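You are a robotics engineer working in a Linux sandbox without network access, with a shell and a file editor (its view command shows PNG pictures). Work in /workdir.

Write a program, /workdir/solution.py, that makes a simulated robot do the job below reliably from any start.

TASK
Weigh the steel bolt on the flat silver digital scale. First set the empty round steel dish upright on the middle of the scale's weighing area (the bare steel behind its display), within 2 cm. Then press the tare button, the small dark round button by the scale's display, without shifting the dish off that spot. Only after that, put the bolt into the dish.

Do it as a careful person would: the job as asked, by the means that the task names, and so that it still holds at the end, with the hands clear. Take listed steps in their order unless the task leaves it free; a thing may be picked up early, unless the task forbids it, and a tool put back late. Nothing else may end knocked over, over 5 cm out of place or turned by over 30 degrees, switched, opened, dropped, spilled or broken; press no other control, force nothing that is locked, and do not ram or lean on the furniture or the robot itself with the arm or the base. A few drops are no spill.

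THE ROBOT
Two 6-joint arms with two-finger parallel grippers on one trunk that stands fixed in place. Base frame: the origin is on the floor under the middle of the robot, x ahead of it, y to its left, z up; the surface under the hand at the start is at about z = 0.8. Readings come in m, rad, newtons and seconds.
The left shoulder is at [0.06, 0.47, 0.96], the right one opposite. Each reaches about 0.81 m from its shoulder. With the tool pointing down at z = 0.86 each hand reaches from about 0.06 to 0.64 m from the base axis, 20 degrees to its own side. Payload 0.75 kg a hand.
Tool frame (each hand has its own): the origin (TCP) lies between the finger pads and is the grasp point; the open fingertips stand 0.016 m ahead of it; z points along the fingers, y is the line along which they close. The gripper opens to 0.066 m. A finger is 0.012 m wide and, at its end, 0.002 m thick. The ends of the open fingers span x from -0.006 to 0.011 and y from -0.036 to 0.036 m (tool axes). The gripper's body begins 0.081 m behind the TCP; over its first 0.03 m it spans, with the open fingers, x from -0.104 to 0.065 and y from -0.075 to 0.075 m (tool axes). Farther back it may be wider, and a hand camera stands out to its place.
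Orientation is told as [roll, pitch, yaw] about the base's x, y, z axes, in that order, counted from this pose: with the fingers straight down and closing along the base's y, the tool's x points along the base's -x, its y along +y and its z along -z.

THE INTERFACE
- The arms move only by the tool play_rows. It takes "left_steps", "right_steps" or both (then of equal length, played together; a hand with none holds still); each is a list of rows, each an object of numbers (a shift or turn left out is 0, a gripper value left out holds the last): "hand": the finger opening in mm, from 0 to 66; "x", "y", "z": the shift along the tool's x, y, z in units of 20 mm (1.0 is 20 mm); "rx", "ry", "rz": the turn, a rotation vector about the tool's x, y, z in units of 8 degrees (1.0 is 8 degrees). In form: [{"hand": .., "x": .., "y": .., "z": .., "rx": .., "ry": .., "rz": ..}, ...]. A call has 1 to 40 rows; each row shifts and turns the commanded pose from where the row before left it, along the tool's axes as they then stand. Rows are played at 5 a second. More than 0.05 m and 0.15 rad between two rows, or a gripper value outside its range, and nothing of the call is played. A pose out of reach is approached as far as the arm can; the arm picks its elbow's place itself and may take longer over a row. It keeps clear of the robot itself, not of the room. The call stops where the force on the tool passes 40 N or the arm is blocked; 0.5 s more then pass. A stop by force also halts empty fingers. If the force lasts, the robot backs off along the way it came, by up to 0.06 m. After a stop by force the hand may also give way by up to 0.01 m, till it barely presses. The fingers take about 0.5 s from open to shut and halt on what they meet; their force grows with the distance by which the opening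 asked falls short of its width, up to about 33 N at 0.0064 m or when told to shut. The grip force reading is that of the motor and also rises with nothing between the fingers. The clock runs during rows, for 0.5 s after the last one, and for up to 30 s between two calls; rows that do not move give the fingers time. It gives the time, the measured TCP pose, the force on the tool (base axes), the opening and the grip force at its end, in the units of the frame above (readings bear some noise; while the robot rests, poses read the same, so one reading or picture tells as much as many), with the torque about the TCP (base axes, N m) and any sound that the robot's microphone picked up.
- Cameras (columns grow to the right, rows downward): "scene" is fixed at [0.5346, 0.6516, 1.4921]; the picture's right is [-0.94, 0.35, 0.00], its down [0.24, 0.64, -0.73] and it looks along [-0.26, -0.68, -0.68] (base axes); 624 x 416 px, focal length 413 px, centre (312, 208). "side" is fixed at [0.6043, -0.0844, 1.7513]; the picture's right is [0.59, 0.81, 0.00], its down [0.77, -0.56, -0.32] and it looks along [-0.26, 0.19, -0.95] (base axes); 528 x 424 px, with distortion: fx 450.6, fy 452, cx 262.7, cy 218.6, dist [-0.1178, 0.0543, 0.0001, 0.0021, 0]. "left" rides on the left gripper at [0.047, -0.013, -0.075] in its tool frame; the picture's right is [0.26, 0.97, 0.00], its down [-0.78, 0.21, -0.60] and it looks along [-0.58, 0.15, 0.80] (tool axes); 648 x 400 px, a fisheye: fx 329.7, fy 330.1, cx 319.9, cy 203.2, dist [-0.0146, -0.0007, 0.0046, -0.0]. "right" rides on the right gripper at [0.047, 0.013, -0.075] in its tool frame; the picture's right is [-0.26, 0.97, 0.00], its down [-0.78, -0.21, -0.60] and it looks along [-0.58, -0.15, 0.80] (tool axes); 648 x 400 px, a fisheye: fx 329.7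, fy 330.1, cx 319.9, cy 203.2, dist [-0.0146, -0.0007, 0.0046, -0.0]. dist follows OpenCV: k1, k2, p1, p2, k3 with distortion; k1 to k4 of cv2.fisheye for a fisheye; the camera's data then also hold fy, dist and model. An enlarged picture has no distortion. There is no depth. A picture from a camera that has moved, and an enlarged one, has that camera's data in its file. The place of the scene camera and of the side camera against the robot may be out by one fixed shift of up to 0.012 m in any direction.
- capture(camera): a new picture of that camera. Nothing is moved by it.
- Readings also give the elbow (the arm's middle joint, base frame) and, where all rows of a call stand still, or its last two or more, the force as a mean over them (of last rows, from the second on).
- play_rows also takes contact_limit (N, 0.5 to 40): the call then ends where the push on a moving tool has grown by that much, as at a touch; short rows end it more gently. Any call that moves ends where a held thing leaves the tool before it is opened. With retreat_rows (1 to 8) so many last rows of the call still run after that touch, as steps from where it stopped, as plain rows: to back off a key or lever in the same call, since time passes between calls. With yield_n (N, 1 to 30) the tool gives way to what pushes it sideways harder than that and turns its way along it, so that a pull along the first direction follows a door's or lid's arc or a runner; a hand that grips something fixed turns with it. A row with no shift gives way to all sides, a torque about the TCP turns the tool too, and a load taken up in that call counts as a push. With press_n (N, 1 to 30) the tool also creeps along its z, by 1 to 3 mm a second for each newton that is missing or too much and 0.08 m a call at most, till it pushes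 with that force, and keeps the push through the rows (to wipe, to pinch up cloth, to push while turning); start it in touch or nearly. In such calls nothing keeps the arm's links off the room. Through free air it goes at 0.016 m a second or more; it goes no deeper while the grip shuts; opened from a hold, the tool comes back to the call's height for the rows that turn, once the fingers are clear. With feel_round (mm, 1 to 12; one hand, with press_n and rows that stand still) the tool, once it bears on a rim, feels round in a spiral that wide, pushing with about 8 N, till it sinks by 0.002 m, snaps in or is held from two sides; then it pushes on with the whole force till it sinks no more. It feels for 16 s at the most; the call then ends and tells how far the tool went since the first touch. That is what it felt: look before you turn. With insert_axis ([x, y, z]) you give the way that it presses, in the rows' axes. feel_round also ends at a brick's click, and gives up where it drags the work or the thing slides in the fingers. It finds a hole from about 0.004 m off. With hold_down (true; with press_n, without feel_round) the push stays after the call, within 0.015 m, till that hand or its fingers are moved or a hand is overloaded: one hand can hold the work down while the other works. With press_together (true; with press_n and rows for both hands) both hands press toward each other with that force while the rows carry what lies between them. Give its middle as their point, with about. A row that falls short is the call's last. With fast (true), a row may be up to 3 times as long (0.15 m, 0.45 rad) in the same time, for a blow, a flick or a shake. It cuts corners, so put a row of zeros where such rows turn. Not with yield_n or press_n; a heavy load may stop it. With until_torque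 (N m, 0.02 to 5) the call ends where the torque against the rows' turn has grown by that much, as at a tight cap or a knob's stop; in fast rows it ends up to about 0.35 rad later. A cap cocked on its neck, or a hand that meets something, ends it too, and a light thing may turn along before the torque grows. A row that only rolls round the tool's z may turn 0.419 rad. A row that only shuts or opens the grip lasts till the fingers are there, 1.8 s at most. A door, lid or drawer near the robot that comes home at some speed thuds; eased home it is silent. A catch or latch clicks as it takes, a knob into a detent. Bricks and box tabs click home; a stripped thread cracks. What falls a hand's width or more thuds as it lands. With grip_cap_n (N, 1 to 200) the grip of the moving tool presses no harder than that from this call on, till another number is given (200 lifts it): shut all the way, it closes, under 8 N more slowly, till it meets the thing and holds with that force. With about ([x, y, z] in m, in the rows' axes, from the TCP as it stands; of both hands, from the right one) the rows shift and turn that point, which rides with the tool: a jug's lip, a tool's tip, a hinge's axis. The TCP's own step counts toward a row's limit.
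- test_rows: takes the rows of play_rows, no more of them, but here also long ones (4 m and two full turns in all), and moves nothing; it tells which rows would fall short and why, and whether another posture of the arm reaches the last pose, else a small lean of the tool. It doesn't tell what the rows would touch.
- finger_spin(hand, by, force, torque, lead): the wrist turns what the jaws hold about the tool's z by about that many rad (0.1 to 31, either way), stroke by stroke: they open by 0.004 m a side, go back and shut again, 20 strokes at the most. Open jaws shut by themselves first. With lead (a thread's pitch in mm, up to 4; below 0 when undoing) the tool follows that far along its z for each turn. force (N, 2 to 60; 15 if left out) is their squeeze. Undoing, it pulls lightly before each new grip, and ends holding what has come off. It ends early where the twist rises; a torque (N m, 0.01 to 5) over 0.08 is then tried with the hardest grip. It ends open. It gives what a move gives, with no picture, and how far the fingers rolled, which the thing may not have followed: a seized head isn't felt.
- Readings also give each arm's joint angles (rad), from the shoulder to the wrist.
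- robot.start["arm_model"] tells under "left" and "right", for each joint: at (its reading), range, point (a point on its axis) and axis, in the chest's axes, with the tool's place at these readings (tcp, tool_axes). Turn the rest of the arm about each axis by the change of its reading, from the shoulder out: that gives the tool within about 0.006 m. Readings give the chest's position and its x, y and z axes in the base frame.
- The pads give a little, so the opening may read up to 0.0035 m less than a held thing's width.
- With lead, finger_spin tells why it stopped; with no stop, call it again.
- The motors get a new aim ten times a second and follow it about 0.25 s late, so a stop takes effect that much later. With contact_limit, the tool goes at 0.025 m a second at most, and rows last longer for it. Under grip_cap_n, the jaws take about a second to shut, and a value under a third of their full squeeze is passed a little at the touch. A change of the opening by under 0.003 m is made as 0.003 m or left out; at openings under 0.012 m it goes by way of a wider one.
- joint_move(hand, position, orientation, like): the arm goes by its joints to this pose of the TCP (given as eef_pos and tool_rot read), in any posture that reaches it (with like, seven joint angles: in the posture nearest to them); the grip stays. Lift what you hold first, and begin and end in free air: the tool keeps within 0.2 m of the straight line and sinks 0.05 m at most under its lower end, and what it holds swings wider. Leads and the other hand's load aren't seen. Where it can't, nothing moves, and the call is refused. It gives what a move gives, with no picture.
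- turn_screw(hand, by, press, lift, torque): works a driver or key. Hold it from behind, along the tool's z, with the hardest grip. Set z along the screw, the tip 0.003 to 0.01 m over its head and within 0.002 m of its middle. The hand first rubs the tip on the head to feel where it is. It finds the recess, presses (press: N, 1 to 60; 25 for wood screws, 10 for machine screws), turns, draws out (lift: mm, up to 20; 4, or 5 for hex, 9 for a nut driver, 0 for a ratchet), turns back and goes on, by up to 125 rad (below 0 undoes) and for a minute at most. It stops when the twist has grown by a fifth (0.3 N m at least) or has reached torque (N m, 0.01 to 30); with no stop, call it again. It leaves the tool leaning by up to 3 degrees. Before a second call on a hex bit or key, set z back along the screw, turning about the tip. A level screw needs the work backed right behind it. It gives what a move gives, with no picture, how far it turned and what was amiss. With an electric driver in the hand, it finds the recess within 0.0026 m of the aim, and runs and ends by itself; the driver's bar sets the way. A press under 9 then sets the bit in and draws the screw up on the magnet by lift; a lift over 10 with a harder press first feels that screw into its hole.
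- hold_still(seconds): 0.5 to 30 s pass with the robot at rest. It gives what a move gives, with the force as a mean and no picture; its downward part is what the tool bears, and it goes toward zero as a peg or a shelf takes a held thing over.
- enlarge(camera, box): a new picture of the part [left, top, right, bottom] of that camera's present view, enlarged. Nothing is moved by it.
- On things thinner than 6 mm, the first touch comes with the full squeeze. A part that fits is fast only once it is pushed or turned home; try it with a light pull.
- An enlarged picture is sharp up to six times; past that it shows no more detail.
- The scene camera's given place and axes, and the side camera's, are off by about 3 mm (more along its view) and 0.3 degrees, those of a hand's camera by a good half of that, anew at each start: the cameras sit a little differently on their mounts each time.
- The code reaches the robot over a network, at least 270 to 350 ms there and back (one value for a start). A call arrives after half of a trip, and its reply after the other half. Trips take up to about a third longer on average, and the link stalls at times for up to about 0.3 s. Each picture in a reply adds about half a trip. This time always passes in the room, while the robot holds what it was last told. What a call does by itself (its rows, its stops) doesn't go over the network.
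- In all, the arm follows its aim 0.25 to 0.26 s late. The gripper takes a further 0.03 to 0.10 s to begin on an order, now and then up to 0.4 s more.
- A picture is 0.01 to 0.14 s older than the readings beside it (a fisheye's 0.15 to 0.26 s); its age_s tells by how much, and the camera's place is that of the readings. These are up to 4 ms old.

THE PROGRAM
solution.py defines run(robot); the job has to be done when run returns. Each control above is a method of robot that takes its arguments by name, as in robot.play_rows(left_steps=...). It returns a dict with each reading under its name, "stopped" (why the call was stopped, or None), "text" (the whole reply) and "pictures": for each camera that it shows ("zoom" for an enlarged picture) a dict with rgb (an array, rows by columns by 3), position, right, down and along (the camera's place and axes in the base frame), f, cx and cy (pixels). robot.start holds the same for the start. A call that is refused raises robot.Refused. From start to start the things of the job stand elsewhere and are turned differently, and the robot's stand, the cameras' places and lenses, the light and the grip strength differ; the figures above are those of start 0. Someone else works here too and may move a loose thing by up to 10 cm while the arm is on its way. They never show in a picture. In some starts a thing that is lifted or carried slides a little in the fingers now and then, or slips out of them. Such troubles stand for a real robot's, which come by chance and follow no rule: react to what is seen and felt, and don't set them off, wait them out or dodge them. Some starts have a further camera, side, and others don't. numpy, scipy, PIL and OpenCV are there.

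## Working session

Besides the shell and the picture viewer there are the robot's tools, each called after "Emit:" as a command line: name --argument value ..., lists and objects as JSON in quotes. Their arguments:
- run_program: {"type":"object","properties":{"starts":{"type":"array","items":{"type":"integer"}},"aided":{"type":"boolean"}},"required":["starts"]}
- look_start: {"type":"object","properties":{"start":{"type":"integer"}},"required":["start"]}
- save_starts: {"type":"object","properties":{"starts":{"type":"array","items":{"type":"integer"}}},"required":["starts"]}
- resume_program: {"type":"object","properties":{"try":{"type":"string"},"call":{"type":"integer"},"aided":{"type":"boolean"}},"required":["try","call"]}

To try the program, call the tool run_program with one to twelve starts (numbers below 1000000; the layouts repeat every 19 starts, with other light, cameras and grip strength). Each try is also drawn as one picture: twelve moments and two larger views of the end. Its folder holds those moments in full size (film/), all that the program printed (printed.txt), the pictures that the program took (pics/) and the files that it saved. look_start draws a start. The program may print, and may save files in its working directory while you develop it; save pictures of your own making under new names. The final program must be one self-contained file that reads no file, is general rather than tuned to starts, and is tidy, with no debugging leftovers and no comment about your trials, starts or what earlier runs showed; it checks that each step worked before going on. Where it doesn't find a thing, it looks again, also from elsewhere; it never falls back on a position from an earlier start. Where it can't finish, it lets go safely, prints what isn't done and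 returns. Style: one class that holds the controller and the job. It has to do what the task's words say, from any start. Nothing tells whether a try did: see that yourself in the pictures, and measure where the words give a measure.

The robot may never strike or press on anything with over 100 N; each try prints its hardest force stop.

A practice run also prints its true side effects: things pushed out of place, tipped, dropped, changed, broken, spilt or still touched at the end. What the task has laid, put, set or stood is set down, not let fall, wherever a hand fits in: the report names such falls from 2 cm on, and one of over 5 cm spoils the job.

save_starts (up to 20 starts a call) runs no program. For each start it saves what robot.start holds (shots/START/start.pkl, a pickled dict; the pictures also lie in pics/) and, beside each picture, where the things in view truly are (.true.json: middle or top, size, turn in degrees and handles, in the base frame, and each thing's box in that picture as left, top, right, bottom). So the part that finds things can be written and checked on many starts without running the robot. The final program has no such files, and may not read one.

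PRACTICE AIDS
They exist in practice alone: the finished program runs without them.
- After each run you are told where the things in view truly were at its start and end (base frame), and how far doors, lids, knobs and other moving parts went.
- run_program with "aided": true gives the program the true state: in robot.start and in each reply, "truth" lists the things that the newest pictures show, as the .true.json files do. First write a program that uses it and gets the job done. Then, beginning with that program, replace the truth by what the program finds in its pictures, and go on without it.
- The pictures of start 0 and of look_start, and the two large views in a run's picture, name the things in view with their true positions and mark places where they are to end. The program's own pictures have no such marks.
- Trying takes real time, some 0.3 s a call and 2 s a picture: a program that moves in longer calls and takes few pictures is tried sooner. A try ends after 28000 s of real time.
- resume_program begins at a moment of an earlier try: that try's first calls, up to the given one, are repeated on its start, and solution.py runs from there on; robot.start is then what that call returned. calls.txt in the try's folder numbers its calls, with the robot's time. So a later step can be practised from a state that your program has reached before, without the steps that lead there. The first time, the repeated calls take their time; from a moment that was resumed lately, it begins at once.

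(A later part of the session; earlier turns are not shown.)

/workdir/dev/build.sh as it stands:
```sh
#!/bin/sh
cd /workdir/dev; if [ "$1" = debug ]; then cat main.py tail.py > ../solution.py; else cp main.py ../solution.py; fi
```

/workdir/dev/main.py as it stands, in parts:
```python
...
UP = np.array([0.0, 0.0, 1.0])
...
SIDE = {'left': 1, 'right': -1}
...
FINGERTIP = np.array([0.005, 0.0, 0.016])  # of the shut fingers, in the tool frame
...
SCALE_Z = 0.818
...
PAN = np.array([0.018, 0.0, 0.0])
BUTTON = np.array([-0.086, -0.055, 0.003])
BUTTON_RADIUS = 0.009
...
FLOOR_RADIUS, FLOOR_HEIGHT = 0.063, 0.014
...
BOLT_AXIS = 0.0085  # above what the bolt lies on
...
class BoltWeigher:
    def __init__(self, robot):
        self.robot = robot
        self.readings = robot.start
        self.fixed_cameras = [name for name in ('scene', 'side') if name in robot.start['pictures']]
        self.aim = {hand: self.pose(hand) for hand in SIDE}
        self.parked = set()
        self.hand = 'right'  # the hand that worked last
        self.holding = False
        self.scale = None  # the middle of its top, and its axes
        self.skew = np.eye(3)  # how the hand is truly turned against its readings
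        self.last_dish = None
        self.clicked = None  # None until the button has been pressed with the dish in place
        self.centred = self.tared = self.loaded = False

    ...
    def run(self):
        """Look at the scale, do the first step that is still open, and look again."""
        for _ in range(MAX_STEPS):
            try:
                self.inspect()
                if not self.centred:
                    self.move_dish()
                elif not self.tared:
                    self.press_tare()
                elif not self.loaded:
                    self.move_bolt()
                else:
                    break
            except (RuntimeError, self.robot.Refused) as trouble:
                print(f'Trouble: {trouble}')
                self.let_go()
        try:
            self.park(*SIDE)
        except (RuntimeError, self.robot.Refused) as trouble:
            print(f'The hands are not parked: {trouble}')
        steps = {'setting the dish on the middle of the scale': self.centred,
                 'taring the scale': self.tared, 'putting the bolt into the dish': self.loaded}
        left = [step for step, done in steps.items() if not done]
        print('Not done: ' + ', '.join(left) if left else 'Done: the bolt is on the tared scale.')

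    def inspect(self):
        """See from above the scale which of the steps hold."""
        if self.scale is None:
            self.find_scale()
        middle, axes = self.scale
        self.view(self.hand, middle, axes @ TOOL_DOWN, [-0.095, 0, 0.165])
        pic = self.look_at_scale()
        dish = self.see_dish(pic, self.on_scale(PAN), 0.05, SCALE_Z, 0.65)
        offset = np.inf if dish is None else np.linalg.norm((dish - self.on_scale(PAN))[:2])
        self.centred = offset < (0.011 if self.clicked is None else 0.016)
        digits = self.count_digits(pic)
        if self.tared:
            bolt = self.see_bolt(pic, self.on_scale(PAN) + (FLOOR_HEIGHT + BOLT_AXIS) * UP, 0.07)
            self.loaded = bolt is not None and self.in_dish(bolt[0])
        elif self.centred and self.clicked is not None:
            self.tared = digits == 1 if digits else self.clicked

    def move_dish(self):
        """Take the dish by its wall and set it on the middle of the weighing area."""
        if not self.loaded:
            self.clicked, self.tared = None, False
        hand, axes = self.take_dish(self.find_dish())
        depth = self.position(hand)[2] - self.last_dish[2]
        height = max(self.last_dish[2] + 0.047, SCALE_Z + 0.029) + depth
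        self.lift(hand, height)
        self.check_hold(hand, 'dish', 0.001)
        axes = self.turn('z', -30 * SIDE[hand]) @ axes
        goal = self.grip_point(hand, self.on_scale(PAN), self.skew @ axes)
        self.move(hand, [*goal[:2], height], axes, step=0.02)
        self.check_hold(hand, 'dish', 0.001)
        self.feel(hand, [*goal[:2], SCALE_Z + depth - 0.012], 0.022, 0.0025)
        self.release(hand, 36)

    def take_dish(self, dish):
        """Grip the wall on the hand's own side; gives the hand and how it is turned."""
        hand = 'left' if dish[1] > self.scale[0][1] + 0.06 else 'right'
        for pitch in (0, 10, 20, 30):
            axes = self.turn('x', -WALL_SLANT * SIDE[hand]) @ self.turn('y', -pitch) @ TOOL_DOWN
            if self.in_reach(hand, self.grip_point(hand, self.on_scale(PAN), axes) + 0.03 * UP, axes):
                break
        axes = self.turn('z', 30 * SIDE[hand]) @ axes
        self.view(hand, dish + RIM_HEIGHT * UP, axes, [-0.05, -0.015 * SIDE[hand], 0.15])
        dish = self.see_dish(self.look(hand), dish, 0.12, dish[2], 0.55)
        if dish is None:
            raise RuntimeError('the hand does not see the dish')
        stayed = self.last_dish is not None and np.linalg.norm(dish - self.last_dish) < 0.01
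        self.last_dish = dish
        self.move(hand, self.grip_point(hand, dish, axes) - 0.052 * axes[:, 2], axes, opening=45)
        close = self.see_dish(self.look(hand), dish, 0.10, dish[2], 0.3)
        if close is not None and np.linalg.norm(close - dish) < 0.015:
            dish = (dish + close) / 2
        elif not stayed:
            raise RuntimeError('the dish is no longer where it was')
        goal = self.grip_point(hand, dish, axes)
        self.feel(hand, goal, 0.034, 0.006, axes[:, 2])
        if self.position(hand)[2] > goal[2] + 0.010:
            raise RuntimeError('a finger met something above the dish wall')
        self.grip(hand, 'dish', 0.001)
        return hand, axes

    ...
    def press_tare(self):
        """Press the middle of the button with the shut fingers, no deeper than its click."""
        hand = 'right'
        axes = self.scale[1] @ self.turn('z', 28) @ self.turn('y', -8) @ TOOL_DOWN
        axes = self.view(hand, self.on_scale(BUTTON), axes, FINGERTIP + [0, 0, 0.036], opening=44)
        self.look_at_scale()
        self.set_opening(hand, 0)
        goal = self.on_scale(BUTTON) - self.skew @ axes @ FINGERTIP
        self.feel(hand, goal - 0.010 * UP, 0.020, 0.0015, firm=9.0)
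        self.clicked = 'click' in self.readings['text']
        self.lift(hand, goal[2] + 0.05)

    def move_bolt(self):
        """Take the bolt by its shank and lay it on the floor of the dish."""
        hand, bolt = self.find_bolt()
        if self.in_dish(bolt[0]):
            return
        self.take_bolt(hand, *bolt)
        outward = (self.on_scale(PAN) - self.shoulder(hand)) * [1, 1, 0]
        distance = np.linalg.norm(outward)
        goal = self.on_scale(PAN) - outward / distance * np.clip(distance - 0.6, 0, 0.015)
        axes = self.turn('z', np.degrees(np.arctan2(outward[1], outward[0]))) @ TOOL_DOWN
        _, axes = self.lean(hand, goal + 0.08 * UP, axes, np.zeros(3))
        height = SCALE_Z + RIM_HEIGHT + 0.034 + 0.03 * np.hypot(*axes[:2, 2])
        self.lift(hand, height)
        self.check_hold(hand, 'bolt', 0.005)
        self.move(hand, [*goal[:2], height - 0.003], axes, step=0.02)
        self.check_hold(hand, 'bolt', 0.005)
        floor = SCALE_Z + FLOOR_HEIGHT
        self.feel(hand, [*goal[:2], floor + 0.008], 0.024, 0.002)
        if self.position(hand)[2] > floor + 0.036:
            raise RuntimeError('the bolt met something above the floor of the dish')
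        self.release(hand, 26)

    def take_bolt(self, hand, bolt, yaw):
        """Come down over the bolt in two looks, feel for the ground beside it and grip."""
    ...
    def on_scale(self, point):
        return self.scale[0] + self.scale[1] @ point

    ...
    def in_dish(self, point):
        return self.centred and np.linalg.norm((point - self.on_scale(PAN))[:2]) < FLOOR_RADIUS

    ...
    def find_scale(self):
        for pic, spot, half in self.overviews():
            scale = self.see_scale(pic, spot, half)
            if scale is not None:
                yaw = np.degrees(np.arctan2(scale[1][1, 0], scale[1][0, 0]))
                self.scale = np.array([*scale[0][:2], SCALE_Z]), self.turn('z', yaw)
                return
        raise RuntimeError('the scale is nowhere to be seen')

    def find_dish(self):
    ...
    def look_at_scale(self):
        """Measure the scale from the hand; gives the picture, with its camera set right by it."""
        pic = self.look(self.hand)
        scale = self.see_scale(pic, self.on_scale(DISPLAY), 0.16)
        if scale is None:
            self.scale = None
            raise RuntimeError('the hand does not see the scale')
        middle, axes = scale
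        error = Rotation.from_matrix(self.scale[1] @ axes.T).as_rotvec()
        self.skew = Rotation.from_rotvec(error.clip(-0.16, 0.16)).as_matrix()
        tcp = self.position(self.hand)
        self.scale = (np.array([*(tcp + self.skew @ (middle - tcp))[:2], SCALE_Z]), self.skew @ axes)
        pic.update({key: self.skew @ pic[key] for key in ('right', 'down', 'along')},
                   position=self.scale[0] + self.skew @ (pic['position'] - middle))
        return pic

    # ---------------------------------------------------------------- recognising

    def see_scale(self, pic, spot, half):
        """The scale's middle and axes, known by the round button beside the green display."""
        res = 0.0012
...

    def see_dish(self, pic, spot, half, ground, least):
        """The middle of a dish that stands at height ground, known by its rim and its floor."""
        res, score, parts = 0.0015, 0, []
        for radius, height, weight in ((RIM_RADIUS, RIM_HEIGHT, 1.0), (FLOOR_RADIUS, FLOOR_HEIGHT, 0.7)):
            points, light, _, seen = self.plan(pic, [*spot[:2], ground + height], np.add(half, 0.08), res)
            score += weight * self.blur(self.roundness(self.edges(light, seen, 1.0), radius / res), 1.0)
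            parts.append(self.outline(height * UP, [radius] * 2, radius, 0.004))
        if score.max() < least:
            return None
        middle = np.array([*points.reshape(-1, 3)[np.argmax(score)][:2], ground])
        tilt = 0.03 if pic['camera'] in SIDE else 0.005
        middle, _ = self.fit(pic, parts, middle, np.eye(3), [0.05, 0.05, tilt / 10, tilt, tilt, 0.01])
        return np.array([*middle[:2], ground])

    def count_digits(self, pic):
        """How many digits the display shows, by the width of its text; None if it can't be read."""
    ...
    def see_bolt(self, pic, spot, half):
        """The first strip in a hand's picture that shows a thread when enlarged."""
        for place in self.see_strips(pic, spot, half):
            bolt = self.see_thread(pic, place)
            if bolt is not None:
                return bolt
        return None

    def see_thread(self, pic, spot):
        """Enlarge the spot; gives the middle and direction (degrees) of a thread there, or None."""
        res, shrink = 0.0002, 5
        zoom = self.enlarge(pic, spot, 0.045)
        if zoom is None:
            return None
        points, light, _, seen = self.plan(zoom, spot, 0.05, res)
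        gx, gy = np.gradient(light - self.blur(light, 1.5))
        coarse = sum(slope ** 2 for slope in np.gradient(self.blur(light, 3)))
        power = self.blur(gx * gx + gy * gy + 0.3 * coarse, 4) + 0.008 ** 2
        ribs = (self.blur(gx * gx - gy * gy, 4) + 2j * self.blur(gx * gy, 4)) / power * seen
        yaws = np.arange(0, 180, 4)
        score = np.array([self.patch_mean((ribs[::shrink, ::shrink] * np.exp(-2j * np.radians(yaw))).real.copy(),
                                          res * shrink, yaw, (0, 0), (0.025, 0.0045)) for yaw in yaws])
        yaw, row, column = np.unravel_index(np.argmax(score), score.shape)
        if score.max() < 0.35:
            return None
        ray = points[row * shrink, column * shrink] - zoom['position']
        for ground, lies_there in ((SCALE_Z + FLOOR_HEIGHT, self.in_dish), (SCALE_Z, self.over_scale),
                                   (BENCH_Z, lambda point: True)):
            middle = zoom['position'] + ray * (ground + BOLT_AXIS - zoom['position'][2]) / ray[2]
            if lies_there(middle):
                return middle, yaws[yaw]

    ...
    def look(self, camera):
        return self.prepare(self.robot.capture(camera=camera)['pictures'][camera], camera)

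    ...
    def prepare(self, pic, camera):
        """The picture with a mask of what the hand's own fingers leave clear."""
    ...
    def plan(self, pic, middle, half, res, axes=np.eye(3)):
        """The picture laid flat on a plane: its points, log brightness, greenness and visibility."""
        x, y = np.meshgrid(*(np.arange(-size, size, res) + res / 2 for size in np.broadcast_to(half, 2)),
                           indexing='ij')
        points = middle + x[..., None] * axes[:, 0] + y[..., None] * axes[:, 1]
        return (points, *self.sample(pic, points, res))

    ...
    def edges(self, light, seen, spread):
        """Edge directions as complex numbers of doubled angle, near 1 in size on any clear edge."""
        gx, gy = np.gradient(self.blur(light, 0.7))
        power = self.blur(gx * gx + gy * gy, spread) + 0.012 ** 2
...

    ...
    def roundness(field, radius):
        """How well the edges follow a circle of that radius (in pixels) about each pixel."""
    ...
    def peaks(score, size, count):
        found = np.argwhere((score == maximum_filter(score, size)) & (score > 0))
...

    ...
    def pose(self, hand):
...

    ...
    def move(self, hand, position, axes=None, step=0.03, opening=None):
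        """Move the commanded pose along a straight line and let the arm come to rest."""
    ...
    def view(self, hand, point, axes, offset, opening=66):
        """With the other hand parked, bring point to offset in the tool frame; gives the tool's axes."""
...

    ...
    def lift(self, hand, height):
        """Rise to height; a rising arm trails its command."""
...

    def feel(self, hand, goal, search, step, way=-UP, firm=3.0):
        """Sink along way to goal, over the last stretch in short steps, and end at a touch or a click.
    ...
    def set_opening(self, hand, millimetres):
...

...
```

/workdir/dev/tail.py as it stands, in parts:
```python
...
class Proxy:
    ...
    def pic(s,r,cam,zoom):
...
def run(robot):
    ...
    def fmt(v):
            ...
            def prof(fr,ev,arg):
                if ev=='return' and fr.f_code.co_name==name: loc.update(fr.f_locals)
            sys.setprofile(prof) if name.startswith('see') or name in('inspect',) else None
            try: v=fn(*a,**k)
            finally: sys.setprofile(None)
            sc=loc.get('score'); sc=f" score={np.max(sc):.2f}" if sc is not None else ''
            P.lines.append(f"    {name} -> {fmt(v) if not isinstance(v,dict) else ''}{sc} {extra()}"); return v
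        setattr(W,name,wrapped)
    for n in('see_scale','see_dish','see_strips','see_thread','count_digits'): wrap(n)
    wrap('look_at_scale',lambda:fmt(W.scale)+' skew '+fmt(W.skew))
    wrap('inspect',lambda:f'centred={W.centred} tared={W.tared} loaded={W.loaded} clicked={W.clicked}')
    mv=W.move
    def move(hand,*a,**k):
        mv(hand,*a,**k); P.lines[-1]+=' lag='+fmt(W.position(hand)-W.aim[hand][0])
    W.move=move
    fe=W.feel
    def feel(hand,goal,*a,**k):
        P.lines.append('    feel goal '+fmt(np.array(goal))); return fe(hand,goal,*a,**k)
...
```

View /workdir/dev/m1.png

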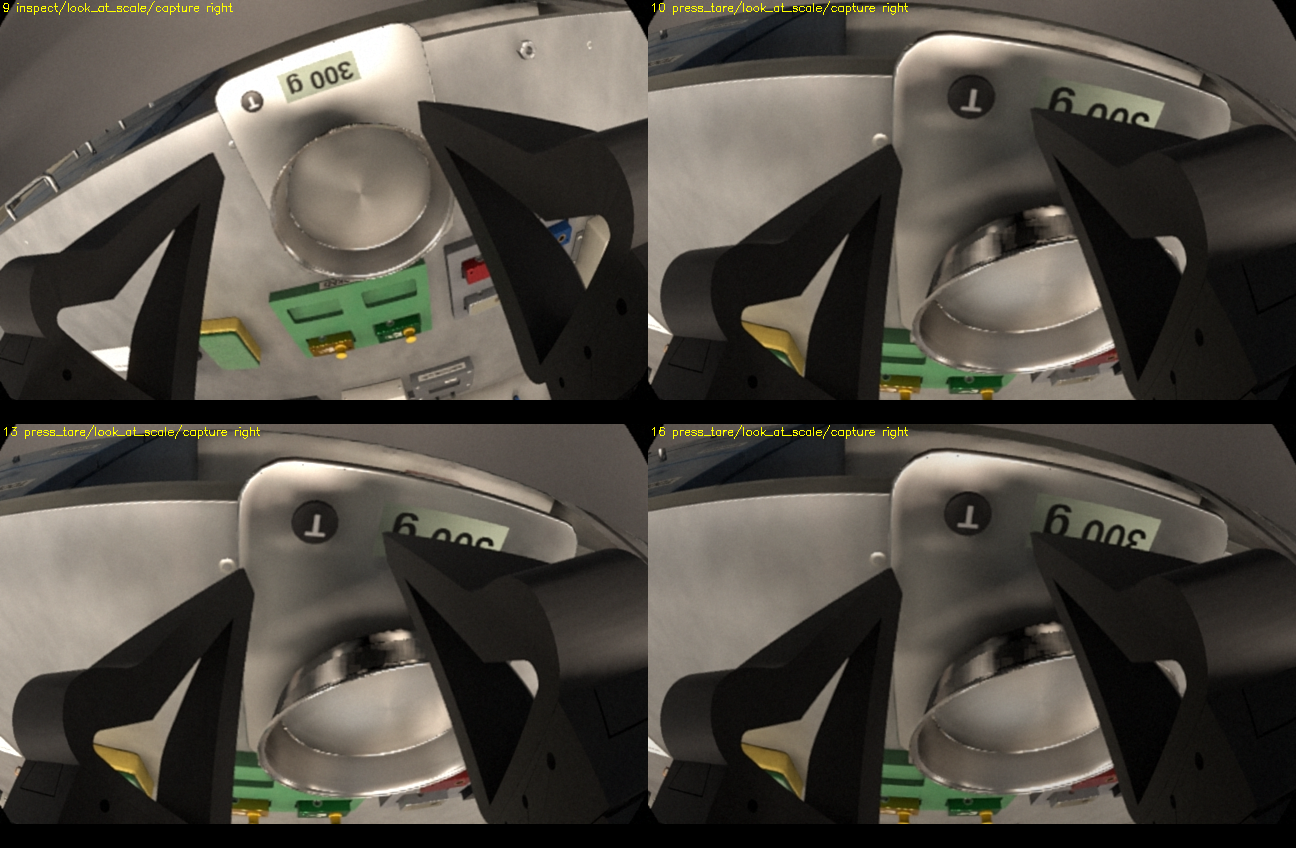

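```bash
cd /workdir/dev; cp main.py main_v1.py; python3 - <<'EOF'
s=open('main.py').read()
def rep(a,b):
    global s
    assert s.count(a)==1,(s.count(a),a)
    s=s.replace(a,b)
rep("""        self.skew = np.eye(3)  # how the hand is truly turned against its readings
""","""        self.skew = {hand: np.eye(3) for hand in SIDE}  # how a hand is truly turned against its readings
""")
rep("""        pic = self.look_at_scale()
        dish = self.see_dish(pic, self.on_scale(PAN), 0.05, SCALE_Z, 0.65)
        offset = np.inf if dish is None else np.linalg.norm((dish - self.on_scale(PAN))[:2])
        self.centred = offset < (0.011 if self.clicked is None else 0.016)
        digits = self.count_digits(pic)
        if self.tared:
            bolt = self.see_bolt(pic, self.on_scale(PAN) + (FLOOR_HEIGHT + BOLT_AXIS) * UP, 0.07)
            self.loaded = bolt is not None and self.in_dish(bolt[0])
        elif self.centred and self.clicked is not None:
            self.tared = digits == 1 if digits else self.clicked
""","""        pic = self.look_at_scale()
        dish = self.see_dish(pic, self.on_scale(PAN), 0.05, SCALE_Z, 0.7)
        offset = np.inf if dish is None else np.linalg.norm((dish - self.on_scale(PAN))[:2])
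        self.centred = offset < (0.011 if self.clicked is None else 0.016)
        digits = self.count_digits(pic)
        if self.centred and self.tared:
            bolt = self.see_bolt(pic, self.on_scale(PAN) + (FLOOR_HEIGHT + BOLT_AXIS) * UP, 0.07)
            self.loaded = self.in_dish(bolt[0]) if bolt else self.loaded and digits != 1
        elif self.centred and self.clicked is not None:
            self.tared = digits == 1 if digits else self.clicked
""")
rep("self.on_scale(PAN), self.skew @ axes)","self.on_scale(PAN), self.skew[hand] @ axes)")
rep("np.linalg.norm(close - dish) < 0.015","np.linalg.norm(close - dish) < 0.025")
rep('''        """Press the middle of the button with the shut fingers, no deeper than its click."""''',
    '''        """Press the middle of the button with the shut fingers, just past its click."""''')
rep("""        axes = self.view(hand, self.on_scale(BUTTON), axes, FINGERTIP + [0, 0, 0.036], opening=44)
        self.look_at_scale()
        self.set_opening(hand, 0)
        goal = self.on_scale(BUTTON) - self.skew @ axes @ FINGERTIP
        self.feel(hand, goal - 0.010 * UP, 0.020, 0.0015, firm=9.0)
        self.clicked = 'click' in self.readings['text']
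        self.lift(hand, goal[2] + 0.05)
""","""        axes = self.view(hand, self.on_scale(BUTTON), axes, FINGERTIP + [0, 0, 0.040], opening=44)
        button = self.see_button(self.look(hand), self.on_scale(BUTTON))
        if button is None:
            self.scale = None
            raise RuntimeError('the button is not where it was')
        tcp = self.position(hand)
        goal = tcp + self.skew[hand] @ (button - tcp - axes @ FINGERTIP)
        self.set_opening(hand, 0)
        self.feel(hand, goal - 0.010 * UP, 0.020, 0.0015, firm=9.0)
        self.clicked = 'click' in self.readings['text']
        if self.clicked:
            self.move(hand, self.aim[hand][0] - 0.0015 * UP)
        self.lift(hand, goal[2] + 0.05)
""")
rep("""        if self.in_dish(bolt[0]):
            return
        self.take_bolt(hand, *bolt)
""","""        if not self.in_dish(bolt[0]):
            self.take_bolt(hand, *bolt)
            self.lay_bolt(hand)
        self.loaded = True

    def lay_bolt(self, hand):
        \"\"\"Carry the bolt low over the rim and lower it till it touches the floor of the dish.\"\"\"
""")
rep("""        self.skew = Rotation.from_rotvec(error.clip(-0.16, 0.16)).as_matrix()
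        tcp = self.position(self.hand)
        self.scale = (np.array([*(tcp + self.skew @ (middle - tcp))[:2], SCALE_Z]), self.skew @ axes)
        pic.update({key: self.skew @ pic[key] for key in ('right', 'down', 'along')},
                   position=self.scale[0] + self.skew @ (pic['position'] - middle))
        return pic
""","""        skew = Rotation.from_rotvec(error.clip(-0.16, 0.16)).as_matrix()
        tcp = self.position(self.hand)
        place = np.array([*(tcp + skew @ (middle - tcp))[:2], SCALE_Z])
        # A dish hides the scale's far edge, so the measure of the bare scale is kept while it fits.
        if self.last_dish is None or np.linalg.norm(place - self.scale[0]) > 0.02:
            self.scale, self.skew[self.hand] = (place, skew @ axes), skew
        turn = self.scale[1] @ axes.T
        pic.update({key: turn @ pic[key] for key in ('right', 'down', 'along')},
                   position=self.scale[0] + turn @ (pic['position'] - middle))
        return pic
""")
rep('''    def see_dish(self, pic, spot, half, ground, least):''','''    def see_button(self, pic, spot):
        """The middle of the round button near spot, or None."""
        res = 0.0008
        points, light, _, seen = self.plan(pic, spot, 0.036, res)
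        score = self.roundness(self.edges(light, seen, 1.5), BUTTON_RADIUS / res)
        return points.reshape(-1, 3)[np.argmax(score)] if score.max() > 0.6 else None

    def see_dish(self, pic, spot, half, ground, least):''')
rep("if score.max() < 0.35:","if score.max() < 0.42:")
open('main.py','w').write(s)
t=open('tail.py').read()
t=t.replace("for n in('see_scale',","for n in('see_button','see_scale',").replace("fmt(W.skew))","fmt(W.skew[W.hand]))")
open('tail.py','w').write(t)
EOF
cat > t11.py <<'EOF'
import pickle,glob,sys,numpy as np
from main import *
W=BoltWeigher.__new__(BoltWeigher)
for f in sorted(glob.glob('/workdir/runs/006*/log2.pkl')):
    for i,e in enumerate(pickle.load(open(f,'rb'))):
        if 'press_tare' in e['tag']:
            W.readings=e['now']; pic=W.prepare(e['pic'],e['cam']); p,R=W.pose('right')
            spot=p+R@(FINGERTIP+[0,0,.036]); spot[2]=.821
            points,light,_,seen=W.plan(pic,spot,.036,.0008)
            sc=W.roundness(W.edges(light,seen,1.5),BUTTON_RADIUS/.0008)
            pk=W.peaks(sc,9,2)
            print(f.split('/')[-2],i,[round(float(sc[tuple(k)]),2) for k in pk],np.round((W.see_button(pic,spot)-spot)*1e3,1))
EOF
python3 t11.py; ./build.sh debug
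```

```text
006_start23 10 [0.91, 0.49] [-9.2  0.4  0. ]
006_start23 13 [0.91, 0.45] [-6.8 -2.   0. ]
006_start23 16 [0.9, 0.43] [-10.8  -0.4   0. ]
006_start24 6 [0.88, 0.4] [-0.4 -2.8  0. ]
006_start35 6 [0.88, 0.39] [-2.8 -3.6  0. ]
```

```bash
cd /workdir/dev; python3 - <<'EOF'
s=open('main.py').read()
def rep(a,b):
    global s
    assert s.count(a)==1,(s.count(a),a)
    s=s.replace(a,b)
rep("""            self.scale = None
            raise RuntimeError('the button is not where it was')""","""            raise RuntimeError('the button is not where it was')""")
rep("""        self.scale = None  # the middle of its top, and its axes
""","""        self.scale = None  # the middle of its top, and its axes
        self.scale_measured = False  # by a hand, not only from afar
""")
rep("""self.turn('z', yaw)
                return
""","""self.turn('z', yaw)
                self.scale_measured = False
                return
""")
rep("""        # A dish hides the scale's far edge, so the measure of the bare scale is kept while it fits.
        if self.last_dish is None or np.linalg.norm(place - self.scale[0]) > 0.02:
            self.scale, self.skew[self.hand] = (place, skew @ axes), skew
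""","""        # The dish hides the scale's far edge, so the first measure is kept as long as it fits.
        if not self.scale_measured or np.linalg.norm(place - self.scale[0]) > 0.02:
            self.scale, self.skew[self.hand], self.scale_measured = (place, skew @ axes), skew, True
""")
open('main.py','w').write(s)
EOF
./build.sh debug; python3 -c "import ast;ast.parse(open('/workdir/solution.py').read())"
```

```text
(no output)
```

Emit:
run_program --starts '[40,41,42,44,45,48,49,50]'

```text
start 40: the program ran to its end; ended at 161 s after 93 calls; force stops 0; side effects: none; picture: runs/007_start40/film.png
truly, at the start (base frame, m): steel parts dish middle [0.39, -0.132, 0.821], turned 179.0 degrees; parts scale pan top [0.458, 0.05, 0.818], turned -90.0 degrees; parts scale tare button middle [0.354, -0.005, 0.819], slid to -0.0 (shut 0.0, open 0.002); bolt middle [0.458, 0.304, 0.809], turned -80.0 degrees; screw dish top [0.39, -0.132, 0.814], turned 179.0 degrees; nut middle [0.38, 0.24, 0.804], turned -90.0 degrees; parts scale middle [0.44, 0.05, 0.809], turned -90.0 degrees; cell lamp switch middle [0.545, 0.382, 0.867], turned to 90.0 degrees (shut 0.0, open 90.0); valve housing middle [0.615, 0.172, 0.819], turned -89.0 degrees; valve housing middle [0.613, 0.266, 0.819], turned -89.0 degrees; start button middle [0.545, 0.432, 0.862], slid to -0.0 (shut 0.0, open 0.004); part tray middle [0.65, 0.22, 0.808], turned -89.0 degrees; reset button middle [0.545, 0.478, 0.862], slid to -0.0 (shut 0.0, open 0.004); valve housing middle [0.687, 0.174, 0.819], turned -89.0 degrees; valve housing middle [0.685, 0.268, 0.819], turned -89.0 degrees; shuttle switch middle [0.545, 0.532, 0.867], turned to 0.0 degrees (shut 0.0, open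 90.0)
truly, at the end (base frame, m): steel parts dish middle [0.455, 0.044, 0.839], turned -151.0 degrees; parts scale pan top [0.458, 0.05, 0.818], turned -90.0 degrees; parts scale tare button middle [0.354, -0.005, 0.819], slid to -0.0 (shut 0.0, open 0.002); bolt middle [0.448, 0.041, 0.841], turned -51.0 degrees; screw dish top [0.455, 0.044, 0.832], turned -151.0 degrees; nut middle [0.38, 0.24, 0.804], turned -90.0 degrees; cell lamp switch middle [0.545, 0.382, 0.867], turned to 90.0 degrees (shut 0.0, open 90.0); start button middle [0.545, 0.432, 0.862], slid to -0.0 (shut 0.0, open 0.004); reset button middle [0.545, 0.478, 0.862], slid to -0.0 (shut 0.0, open 0.004); shuttle switch middle [0.545, 0.532, 0.867], turned to 0.0 degrees (shut 0.0, open 90.0); route card middle [0.54, -0.47, 0.801], turned -87.0 degrees; bench emergency stop middle [0.553, 0.595, 0.899], slid to 0.0 (shut 0.0, open 0.007)
truly, parts that move: parts scale tare button slides from 0 (shut) to 2 (open) mm: -0 at the start, -0 to 1.4 on the way, -0 at the end; cell lamp switch turns from 0 (shut) to 90 (open) degrees: 90 at the start, 90 to 90 on the way, 90 at the end; start button slides from 0 (shut) to 4 (open) mm: -0 at the start, -0 to -0 on the way, -0 at the end; reset button slides from 0 (shut) to 4 (open) mm: -0 at the start, -0 to -0 on the way, -0 at the end; shuttle switch turns from 0 (shut) to 90 (open) degrees: 0 at the start, 0 to 0 on the way, 0 at the end; bench emergency stop slides from 0 (shut) to 7 (open) mm: 0 at the start, 0 to 0 on the way, 0 at the end; tools drawer slides from 0 (shut) to 400 (open) mm: 0 at the start, 0 to 0 on the way, 0 at the end
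Done: the bolt is on the tared scale.

start 41: the program ran to its end; ended at 726 s after 404 calls; force stops 0; side effects: none; picture: runs/007_start41/film.png
truly, at the start (base frame, m): steel parts dish middle [0.332, -0.245, 0.821], turned 106.0 degrees; parts scale pan top [0.321, 0.05, 0.818], turned -90.0 degrees; parts scale tare button middle [0.217, -0.005, 0.819], slid to -0.0 (shut 0.0, open 0.002); bolt middle [0.341, 0.21, 0.809], turned -64.0 degrees; screw dish top [0.332, -0.245, 0.814], turned 106.0 degrees; parts scale middle [0.303, 0.05, 0.809], turned -90.0 degrees; valve housing middle [0.478, 0.172, 0.819], turned -89.0 degrees; dust plug middle [0.551, 0.059, 0.835], turned -92.0 degrees; part tray middle [0.515, 0.0, 0.808], turned -92.0 degrees; valve housing middle [0.553, 0.046, 0.819], turned -92.0 degrees; nut middle [0.243, 0.24, 0.804], turned -90.0 degrees; dust plug middle [0.548, -0.035, 0.835], turned -92.0 degrees; valve housing middle [0.55, 0.174, 0.819], turned -89.0 degrees; valve housing middle [0.476, 0.266, 0.819], turned -89.0 degrees; part tray middle [0.513, 0.22, 0.808], turned -89.0 degrees; valve housing middle [0.549, -0.048, 0.819], turned -92.0 degrees
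truly, at the end (base frame, m): steel parts dish middle [0.301, 0.036, 0.839], turned -148.0 degrees; parts scale pan top [0.321, 0.051, 0.818], turned -90.0 degrees; parts scale tare button middle [0.216, -0.004, 0.819], slid to -0.0 (shut 0.0, open 0.002); bolt middle [0.341, 0.21, 0.809], turned -64.0 degrees; screw dish top [0.301, 0.036, 0.832], turned -148.0 degrees; nut middle [0.243, 0.24, 0.804], turned -90.0 degrees; code reader middle [0.527, -0.299, 0.883], turned -160.0 degrees; valve housing middle [0.476, 0.266, 0.819], turned -89.0 degrees; cell lamp switch middle [0.545, 0.382, 0.867], turned to 90.0 degrees (shut 0.0, open 90.0); start button middle [0.545, 0.432, 0.862], slid to -0.0 (shut 0.0, open 0.004); reset button middle [0.545, 0.478, 0.862], slid to -0.0 (shut 0.0, open 0.004); route card middle [0.54, -0.47, 0.801], turned -87.0 degrees; shuttle switch middle [0.545, 0.532, 0.867], turned to 0.0 degrees (shut 0.0, open 90.0); valve housing middle [0.478, 0.172, 0.819], turned -89.0 degrees; sponge middle [0.513, -0.19, 0.816]; part tray middle [0.513, 0.22, 0.808], turned -89.0 degrees
truly, parts that move: parts scale tare button slides from 0 (shut) to 2 (open) mm: -0 at the start, -0 to -0 on the way, -0 at the end; cell lamp switch turns from 0 (shut) to 90 (open) degrees: 90 at the start, 90 to 90 on the way, 90 at the end; start button slides from 0 (shut) to 4 (open) mm: -0 at the start, -0 to -0 on the way, -0 at the end; reset button slides from 0 (shut) to 4 (open) mm: -0 at the start, -0 to -0 on the way, -0 at the end; shuttle switch turns from 0 (shut) to 90 (open) degrees: 0 at the start, 0 to 0 on the way, 0 at the end; tools drawer slides from 0 (shut) to 400 (open) mm: 0 at the start, 0 to 0 on the way, 0 at the end
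Not done: setting the dish on the middle of the scale, taring the scale, putting the bolt into the dish

start 42: the program ran to its end; ended at 218 s after 125 calls; force stops 0; side effects: none; picture: runs/007_start42/film.png
truly, at the start (base frame, m): steel parts dish middle [0.321, -0.282, 0.821], turned 69.0 degrees; parts scale pan top [0.317, 0.0, 0.818], turned -90.0 degrees; parts scale tare button middle [0.213, -0.055, 0.819], slid to -0.0 (shut 0.0, open 0.002); bolt middle [0.354, 0.187, 0.809], turned -79.0 degrees; screw dish top [0.321, -0.282, 0.814], turned 69.0 degrees; parts scale middle [0.299, 0.0, 0.809], turned -90.0 degrees; valve housing middle [0.474, 0.122, 0.819], turned -89.0 degrees; nut middle [0.239, 0.19, 0.804], turned -90.0 degrees; valve housing middle [0.472, 0.216, 0.819], turned -89.0 degrees; dust plug middle [0.547, 0.009, 0.835], turned -92.0 degrees; part tray middle [0.509, 0.17, 0.808], turned -89.0 degrees; valve housing middle [0.546, 0.124, 0.819], turned -89.0 degrees; valve housing middle [0.549, -0.004, 0.819], turned -92.0 degrees; part tray middle [0.511, -0.05, 0.808], turned -92.0 degrees; dust plug middle [0.544, -0.085, 0.835], turned -92.0 degrees; valve housing middle [0.544, 0.218, 0.819], turned -89.0 degrees
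truly, at the end (base frame, m): steel parts dish middle [0.317, 0.0, 0.839], turned 97.0 degrees; parts scale pan top [0.317, 0.0, 0.818], turned -90.0 degrees; parts scale tare button middle [0.213, -0.055, 0.819], slid to -0.0 (shut 0.0, open 0.002); bolt middle [0.323, 0.007, 0.841], turned -61.0 degrees; screw dish top [0.317, 0.0, 0.832], turned 97.0 degrees; nut middle [0.239, 0.19, 0.804], turned -90.0 degrees; code reader middle [0.523, -0.349, 0.883], turned -160.0 degrees; start button middle [0.545, 0.382, 0.862], slid to -0.0 (shut 0.0, open 0.004); cell lamp switch middle [0.545, 0.332, 0.867], turned to 90.0 degrees (shut 0.0, open 90.0); reset button middle [0.545, 0.428, 0.862], slid to -0.0 (shut 0.0, open 0.004); valve housing middle [0.472, 0.216, 0.819], turned -89.0 degrees; shuttle switch middle [0.545, 0.482, 0.867], turned to 0.0 degrees (shut 0.0, open 90.0); bench emergency stop middle [0.553, 0.545, 0.899], slid to 0.0 (shut 0.0, open 0.007); sponge middle [0.509, -0.24, 0.816]; valve housing middle [0.544, 0.218, 0.819], turned -89.0 degrees; valve housing middle [0.474, 0.122, 0.819], turned -89.0 degrees
truly, parts that move: parts scale tare button slides from 0 (shut) to 2 (open) mm: -0 at the start, -0 to 2 on the way, -0 at the end; start button slides from 0 (shut) to 4 (open) mm: -0 at the start, -0 to -0 on the way, -0 at the end; cell lamp switch turns from 0 (shut) to 90 (open) degrees: 90 at the start, 90 to 90 on the way, 90 at the end; reset button slides from 0 (shut) to 4 (open) mm: -0 at the start, -0 to -0 on the way, -0 at the end; bench emergency stop slides from 0 (shut) to 7 (open) mm: 0 at the start, 0 to 0 on the way, 0 at the end; tools drawer slides from 0 (shut) to 400 (open) mm: 0 at the start, 0 to 0 on the way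, 0 at the end; shuttle switch turns from 0 (shut) to 90 (open) degrees: 0 at the start, 0 to 0 on the way, 0 at the end
Trouble: stopped in row 7 (left hand): the held thing left the tool; the commanded pose is now the measured one
Done: the bolt is on the tared scale.

start 44: the program ran to its end; ended at 219 s after 126 calls; force stops 0; side effects: none; picture: runs/007_start44/film.png
truly, at the start (base frame, m): steel parts dish middle [0.373, -0.138, 0.821], turned -92.0 degrees; parts scale pan top [0.452, 0.05, 0.818], turned -90.0 degrees; parts scale tare button middle [0.348, -0.005, 0.819], slid to -0.0 (shut 0.0, open 0.002); bolt middle [0.329, 0.181, 0.809], turned -51.0 degrees; screw dish top [0.373, -0.138, 0.814], turned -92.0 degrees; nut middle [0.374, 0.24, 0.804], turned -90.0 degrees; parts scale middle [0.434, 0.05, 0.809], turned -90.0 degrees; valve housing middle [0.609, 0.172, 0.819], turned -89.0 degrees; cell lamp switch middle [0.545, 0.382, 0.867], turned to 90.0 degrees (shut 0.0, open 90.0); valve housing middle [0.607, 0.266, 0.819], turned -88.0 degrees; part tray middle [0.644, 0.22, 0.808], turned -88.0 degrees; start button middle [0.545, 0.432, 0.862], slid to -0.0 (shut 0.0, open 0.004); code reader middle [0.658, -0.299, 0.883], turned -160.0 degrees; dust plug middle [0.682, 0.059, 0.835], turned -92.0 degrees; part tray middle [0.646, 0.0, 0.808], turned -92.0 degrees; valve housing middle [0.681, 0.174, 0.819], turned -89.0 degrees
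truly, at the end (base frame, m): steel parts dish middle [0.447, 0.044, 0.839], turned -20.0 degrees; parts scale pan top [0.452, 0.05, 0.818], turned -90.0 degrees; parts scale tare button middle [0.348, -0.005, 0.819], slid to -0.0 (shut 0.0, open 0.002); bolt middle [0.448, 0.04, 0.841], turned -46.0 degrees; screw dish top [0.447, 0.044, 0.832], turned -20.0 degrees; nut middle [0.374, 0.24, 0.804], turned -90.0 degrees; cell lamp switch middle [0.545, 0.382, 0.867], turned to 90.0 degrees (shut 0.0, open 90.0); start button middle [0.545, 0.432, 0.862], slid to -0.0 (shut 0.0, open 0.004); reset button middle [0.545, 0.478, 0.862], slid to -0.0 (shut 0.0, open 0.004); shuttle switch middle [0.545, 0.532, 0.867], turned to 0.0 degrees (shut 0.0, open 90.0); route card middle [0.54, -0.47, 0.801], turned -87.0 degrees
truly, parts that move: parts scale tare button slides from 0 (shut) to 2 (open) mm: -0 at the start, -0 to 2 on the way, -0 at the end; cell lamp switch turns from 0 (shut) to 90 (open) degrees: 90 at the start, 90 to 90 on the way, 90 at the end; start button slides from 0 (shut) to 4 (open) mm: -0 at the start, -0 to -0 on the way, -0 at the end; reset button slides from 0 (shut) to 4 (open) mm: -0 at the start, -0 to -0 on the way, -0 at the end; shuttle switch turns from 0 (shut) to 90 (open) degrees: 0 at the start, 0 to 0 on the way, 0 at the end; bench emergency stop slides from 0 (shut) to 7 (open) mm: 0 at the start, 0 to 0 on the way, 0 at the end; tools drawer slides from 0 (shut) to 400 (open) mm: 0 at the start, 0 to 0 on the way, 0 at the end
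Trouble: the dish is no longer where it was
Done: the bolt is on the tared scale.

start 45: the program ran to its end; ended at 208 s after 119 calls; force stops 0; side effects: none; picture: runs/007_start45/film.png
truly, at the start (base frame, m): steel parts dish middle [0.459, -0.241, 0.821], turned -167.0 degrees; parts scale pan top [0.475, 0.05, 0.818], turned -90.0 degrees; parts scale tare button middle [0.371, -0.005, 0.819], slid to -0.0 (shut 0.0, open 0.002); bolt middle [0.45, 0.226, 0.809], turned 14.0 degrees; screw dish top [0.459, -0.241, 0.814], turned -167.0 degrees; parts scale middle [0.457, 0.05, 0.809], turned -90.0 degrees; nut middle [0.397, 0.24, 0.804], turned -90.0 degrees; valve housing middle [0.632, 0.172, 0.819], turned -89.0 degrees; valve housing middle [0.63, 0.266, 0.819], turned -89.0 degrees; cell lamp switch middle [0.595, 0.382, 0.867], turned to 90.0 degrees (shut 0.0, open 90.0); part tray middle [0.667, 0.22, 0.808], turned -89.0 degrees; part tray middle [0.669, 0.0, 0.808], turned -92.0 degrees; dust plug middle [0.705, 0.059, 0.835], turned -92.0 degrees; valve housing middle [0.704, 0.174, 0.819], turned -89.0 degrees; valve housing middle [0.707, 0.046, 0.819], turned -92.0 degrees; start button middle [0.595, 0.432, 0.862], slid to -0.0 (shut 0.0, open 0.004)
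truly, at the end (base frame, m): steel parts dish middle [0.474, 0.048, 0.839], turned -103.0 degrees; parts scale pan top [0.475, 0.05, 0.818], turned -90.0 degrees; parts scale tare button middle [0.371, -0.005, 0.819], slid to -0.0 (shut 0.0, open 0.002); bolt middle [0.473, 0.058, 0.841], turned -49.0 degrees; screw dish top [0.474, 0.048, 0.832], turned -103.0 degrees; nut middle [0.397, 0.24, 0.804], turned -90.0 degrees; cell lamp switch middle [0.595, 0.382, 0.867], turned to 90.0 degrees (shut 0.0, open 90.0); start button middle [0.595, 0.432, 0.862], slid to -0.0 (shut 0.0, open 0.004); reset button middle [0.595, 0.478, 0.862], slid to -0.0 (shut 0.0, open 0.004); shuttle switch middle [0.595, 0.532, 0.867], turned to 0.0 degrees (shut 0.0, open 90.0); bench emergency stop middle [0.603, 0.595, 0.899], slid to 0.0 (shut 0.0, open 0.007); route card middle [0.59, -0.47, 0.801], turned -87.0 degrees
truly, parts that move: parts scale tare button slides from 0 (shut) to 2 (open) mm: -0 at the start, -0 to 1.7 on the way, -0 at the end; cell lamp switch turns from 0 (shut) to 90 (open) degrees: 90 at the start, 90 to 90 on the way, 90 at the end; start button slides from 0 (shut) to 4 (open) mm: -0 at the start, -0 to -0 on the way, -0 at the end; reset button slides from 0 (shut) to 4 (open) mm: -0 at the start, -0 to -0 on the way, -0 at the end; shuttle switch turns from 0 (shut) to 90 (open) degrees: 0 at the start, 0 to 0 on the way, 0 at the end; bench emergency stop slides from 0 (shut) to 7 (open) mm: 0 at the start, 0 to 0 on the way, 0 at the end; tools drawer slides from 0 (shut) to 400 (open) mm: 0 at the start, 0 to 0 on the way, 0 at the end; spares drawer slides from 0 (shut) to 400 (open) mm: 0 at the start, 0 to 0 on the way, 0 at the end
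Done: the bolt is on the tared scale.

start 48: the program ran to its end; ended at 756 s after 431 calls; force stops 0; side effects: none; picture: runs/007_start48/film.png
truly, at the start (base frame, m): steel parts dish middle [0.364, -0.262, 0.821], turned -48.0 degrees; parts scale pan top [0.434, 0.0, 0.818], turned -90.0 degrees; parts scale tare button middle [0.33, -0.055, 0.819], slid to -0.0 (shut 0.0, open 0.002); bolt middle [0.422, 0.146, 0.809], turned -69.0 degrees; screw dish top [0.364, -0.262, 0.814], turned -48.0 degrees; parts scale middle [0.416, 0.0, 0.809], turned -90.0 degrees; nut middle [0.356, 0.19, 0.804], turned -90.0 degrees; valve housing middle [0.591, 0.122, 0.819], turned -89.0 degrees; valve housing middle [0.589, 0.216, 0.819], turned -89.0 degrees; part tray middle [0.628, -0.05, 0.808], turned -92.0 degrees; dust plug middle [0.664, 0.009, 0.835], turned -92.0 degrees; part tray middle [0.626, 0.17, 0.808], turned -89.0 degrees; cell lamp switch middle [0.545, 0.332, 0.867], turned to 90.0 degrees (shut 0.0, open 90.0); valve housing middle [0.663, 0.124, 0.819], turned -89.0 degrees; valve housing middle [0.666, -0.004, 0.819], turned -92.0 degrees; dust plug middle [0.661, -0.085, 0.835], turned -92.0 degrees
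truly, at the end (base frame, m): steel parts dish middle [0.412, -0.021, 0.839], turned 35.0 degrees; parts scale pan top [0.434, 0.001, 0.818], turned -90.0 degrees; parts scale tare button middle [0.33, -0.054, 0.819], slid to -0.0 (shut 0.0, open 0.002); bolt middle [0.422, 0.146, 0.809], turned -69.0 degrees; screw dish top [0.412, -0.021, 0.832], turned 35.0 degrees; nut middle [0.356, 0.19, 0.804], turned -90.0 degrees; start button middle [0.545, 0.382, 0.862], slid to -0.0 (shut 0.0, open 0.004); cell lamp switch middle [0.545, 0.332, 0.867], turned to 90.0 degrees (shut 0.0, open 90.0); reset button middle [0.545, 0.428, 0.862], slid to -0.0 (shut 0.0, open 0.004); shuttle switch middle [0.545, 0.482, 0.867], turned to 0.0 degrees (shut 0.0, open 90.0); bench emergency stop middle [0.553, 0.545, 0.899], slid to 0.0 (shut 0.0, open 0.007); route card middle [0.54, -0.52, 0.801], turned -87.0 degrees; code reader middle [0.64, -0.349, 0.883], turned -160.0 degrees
truly, parts that move: parts scale tare button slides from 0 (shut) to 2 (open) mm: -0 at the start, -0 to -0 on the way, -0 at the end; cell lamp switch turns from 0 (shut) to 90 (open) degrees: 90 at the start, 90 to 90 on the way, 90 at the end; start button slides from 0 (shut) to 4 (open) mm: -0 at the start, -0 to -0 on the way, -0 at the end; reset button slides from 0 (shut) to 4 (open) mm: -0 at the start, -0 to -0 on the way, -0 at the end; shuttle switch turns from 0 (shut) to 90 (open) degrees: 0 at the start, 0 to 0 on the way, 0 at the end; bench emergency stop slides from 0 (shut) to 7 (open) mm: 0 at the start, 0 to 0 on the way, 0 at the end; tools drawer slides from 0 (shut) to 400 (open) mm: 0 at the start, 0 to 0 on the way, 0 at the end
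Not done: setting the dish on the middle of the scale, taring the scale, putting the bolt into the dish

start 49: the program ran to its end; ended at 156 s after 90 calls; force stops 0; side effects: none; picture: runs/007_start49/film.png
truly, at the start (base frame, m): steel parts dish middle [0.416, -0.279, 0.821], turned 93.0 degrees; parts scale pan top [0.436, 0.05, 0.818], turned -90.0 degrees; parts scale tare button middle [0.332, -0.005, 0.819], slid to -0.0 (shut 0.0, open 0.002); bolt middle [0.503, 0.22, 0.809], turned -167.0 degrees; screw dish top [0.416, -0.279, 0.814], turned 93.0 degrees; parts scale middle [0.418, 0.05, 0.809], turned -90.0 degrees; nut middle [0.358, 0.24, 0.804], turned -90.0 degrees; code reader middle [0.642, -0.299, 0.883], turned -160.0 degrees; sponge middle [0.628, -0.19, 0.816]; valve housing middle [0.593, 0.172, 0.819], turned -89.0 degrees; route card middle [0.54, -0.47, 0.801], turned -87.0 degrees; part tray middle [0.63, 0.0, 0.808], turned -92.0 degrees; valve housing middle [0.591, 0.266, 0.819], turned -88.0 degrees; dust plug middle [0.666, 0.059, 0.835], turned -92.0 degrees; dust plug middle [0.663, -0.035, 0.835], turned -92.0 degrees; valve housing middle [0.664, -0.048, 0.819], turned -92.0 degrees
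truly, at the end (base frame, m): steel parts dish middle [0.437, 0.052, 0.839], turned 127.0 degrees; parts scale pan top [0.436, 0.05, 0.818], turned -90.0 degrees; parts scale tare button middle [0.332, -0.005, 0.819], slid to -0.0 (shut 0.0, open 0.002); bolt middle [0.433, 0.052, 0.841], turned 128.0 degrees; screw dish top [0.437, 0.052, 0.832], turned 127.0 degrees; nut middle [0.358, 0.24, 0.804], turned -90.0 degrees; cell lamp switch middle [0.545, 0.382, 0.867], turned to 90.0 degrees (shut 0.0, open 90.0); start button middle [0.545, 0.432, 0.862], slid to -0.0 (shut 0.0, open 0.004); reset button middle [0.545, 0.478, 0.862], slid to -0.0 (shut 0.0, open 0.004); shuttle switch middle [0.545, 0.532, 0.867], turned to 0.0 degrees (shut 0.0, open 90.0); route card middle [0.54, -0.47, 0.801], turned -87.0 degrees; bench emergency stop middle [0.553, 0.595, 0.899], slid to 0.0 (shut 0.0, open 0.007); valve housing middle [0.591, 0.266, 0.819], turned -88.0 degrees; code reader middle [0.642, -0.299, 0.883], turned -160.0 degrees; parts scale middle [0.418, 0.05, 0.809], turned -90.0 degrees
truly, parts that move: parts scale tare button slides from 0 (shut) to 2 (open) mm: -0 at the start, -0 to 2 on the way, -0 at the end; cell lamp switch turns from 0 (shut) to 90 (open) degrees: 90 at the start, 90 to 90 on the way, 90 at the end; start button slides from 0 (shut) to 4 (open) mm: -0 at the start, -0 to -0 on the way, -0 at the end; reset button slides from 0 (shut) to 4 (open) mm: -0 at the start, -0 to -0 on the way, -0 at the end; shuttle switch turns from 0 (shut) to 90 (open) degrees: 0 at the start, 0 to 0 on the way, 0 at the end; bench emergency stop slides from 0 (shut) to 7 (open) mm: 0 at the start, 0 to 0 on the way, 0 at the end; tools drawer slides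 from 0 (shut) to 400 (open) mm: 0 at the start, 0 to 0 on the way, 0 at the end; ultrasonic bath timer knob turns from 0 (shut) to 270 (open) degrees: 0 at the start, 0 to 0 on the way, 0 at the end
Done: the bolt is on the tared scale.

start 50: the program ran to its end; ended at 178 s after 106 calls; force stops 0; side effects: none; picture: runs/007_start50/film.png
truly, at the start (base frame, m): steel parts dish middle [0.444, -0.245, 0.821], turned -122.0 degrees; parts scale pan top [0.482, 0.0, 0.818], turned -90.0 degrees; parts scale tare button middle [0.378, -0.055, 0.819], slid to -0.0 (shut 0.0, open 0.002); bolt middle [0.357, 0.132, 0.809], turned 61.0 degrees; screw dish top [0.444, -0.245, 0.814], turned -122.0 degrees; parts scale middle [0.464, 0.0, 0.809], turned -90.0 degrees; nut middle [0.404, 0.19, 0.804], turned -90.0 degrees; valve housing middle [0.639, 0.122, 0.819], turned -89.0 degrees; cell lamp switch middle [0.545, 0.332, 0.867], turned to 90.0 degrees (shut 0.0, open 90.0); valve housing middle [0.637, 0.216, 0.819], turned -89.0 degrees; part tray middle [0.676, -0.05, 0.808], turned -92.0 degrees; dust plug middle [0.712, 0.009, 0.835], turned -92.0 degrees; part tray middle [0.674, 0.17, 0.808], turned -89.0 degrees; valve housing middle [0.714, -0.004, 0.819], turned -92.0 degrees; dust plug middle [0.709, -0.085, 0.835], turned -92.0 degrees; valve housing middle [0.711, 0.124, 0.819], turned -89.0 degrees
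truly, at the end (base frame, m): steel parts dish middle [0.475, -0.002, 0.839], turned -88.0 degrees; parts scale pan top [0.482, 0.0, 0.818], turned -90.0 degrees; parts scale tare button middle [0.378, -0.055, 0.819], slid to -0.0 (shut 0.0, open 0.002); bolt middle [0.469, 0.011, 0.841], turned -49.0 degrees; screw dish top [0.475, -0.002, 0.832], turned -88.0 degrees; nut middle [0.404, 0.19, 0.804], turned -90.0 degrees; start button middle [0.545, 0.382, 0.862], slid to -0.0 (shut 0.0, open 0.004); cell lamp switch middle [0.545, 0.332, 0.867], turned to 90.0 degrees (shut 0.0, open 90.0); reset button middle [0.545, 0.428, 0.862], slid to -0.0 (shut 0.0, open 0.004); shuttle switch middle [0.545, 0.482, 0.867], turned to 0.0 degrees (shut 0.0, open 90.0); route card middle [0.54, -0.52, 0.801], turned -87.0 degrees
truly, parts that move: parts scale tare button slides from 0 (shut) to 2 (open) mm: -0 at the start, -0 to 1.6 on the way, -0 at the end; cell lamp switch turns from 0 (shut) to 90 (open) degrees: 90 at the start, 90 to 90 on the way, 90 at the end; start button slides from 0 (shut) to 4 (open) mm: -0 at the start, -0 to -0 on the way, -0 at the end; bench emergency stop slides from 0 (shut) to 7 (open) mm: 0 at the start, 0 to 0 on the way, 0 at the end; test button slides from 0 (shut) to 4 (open) mm: -0 at the start, -0 to -0 on the way, -0 at the end; shuttle switch turns from 0 (shut) to 90 (open) degrees: 0 at the start, 0 to 0 on the way, 0 at the end; reset button slides from 0 (shut) to 4 (open) mm: -0 at the start, -0 to -0 on the way, -0 at the end
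Trouble: the bolt is no longer where it was
Done: the bolt is on the tared scale.
```

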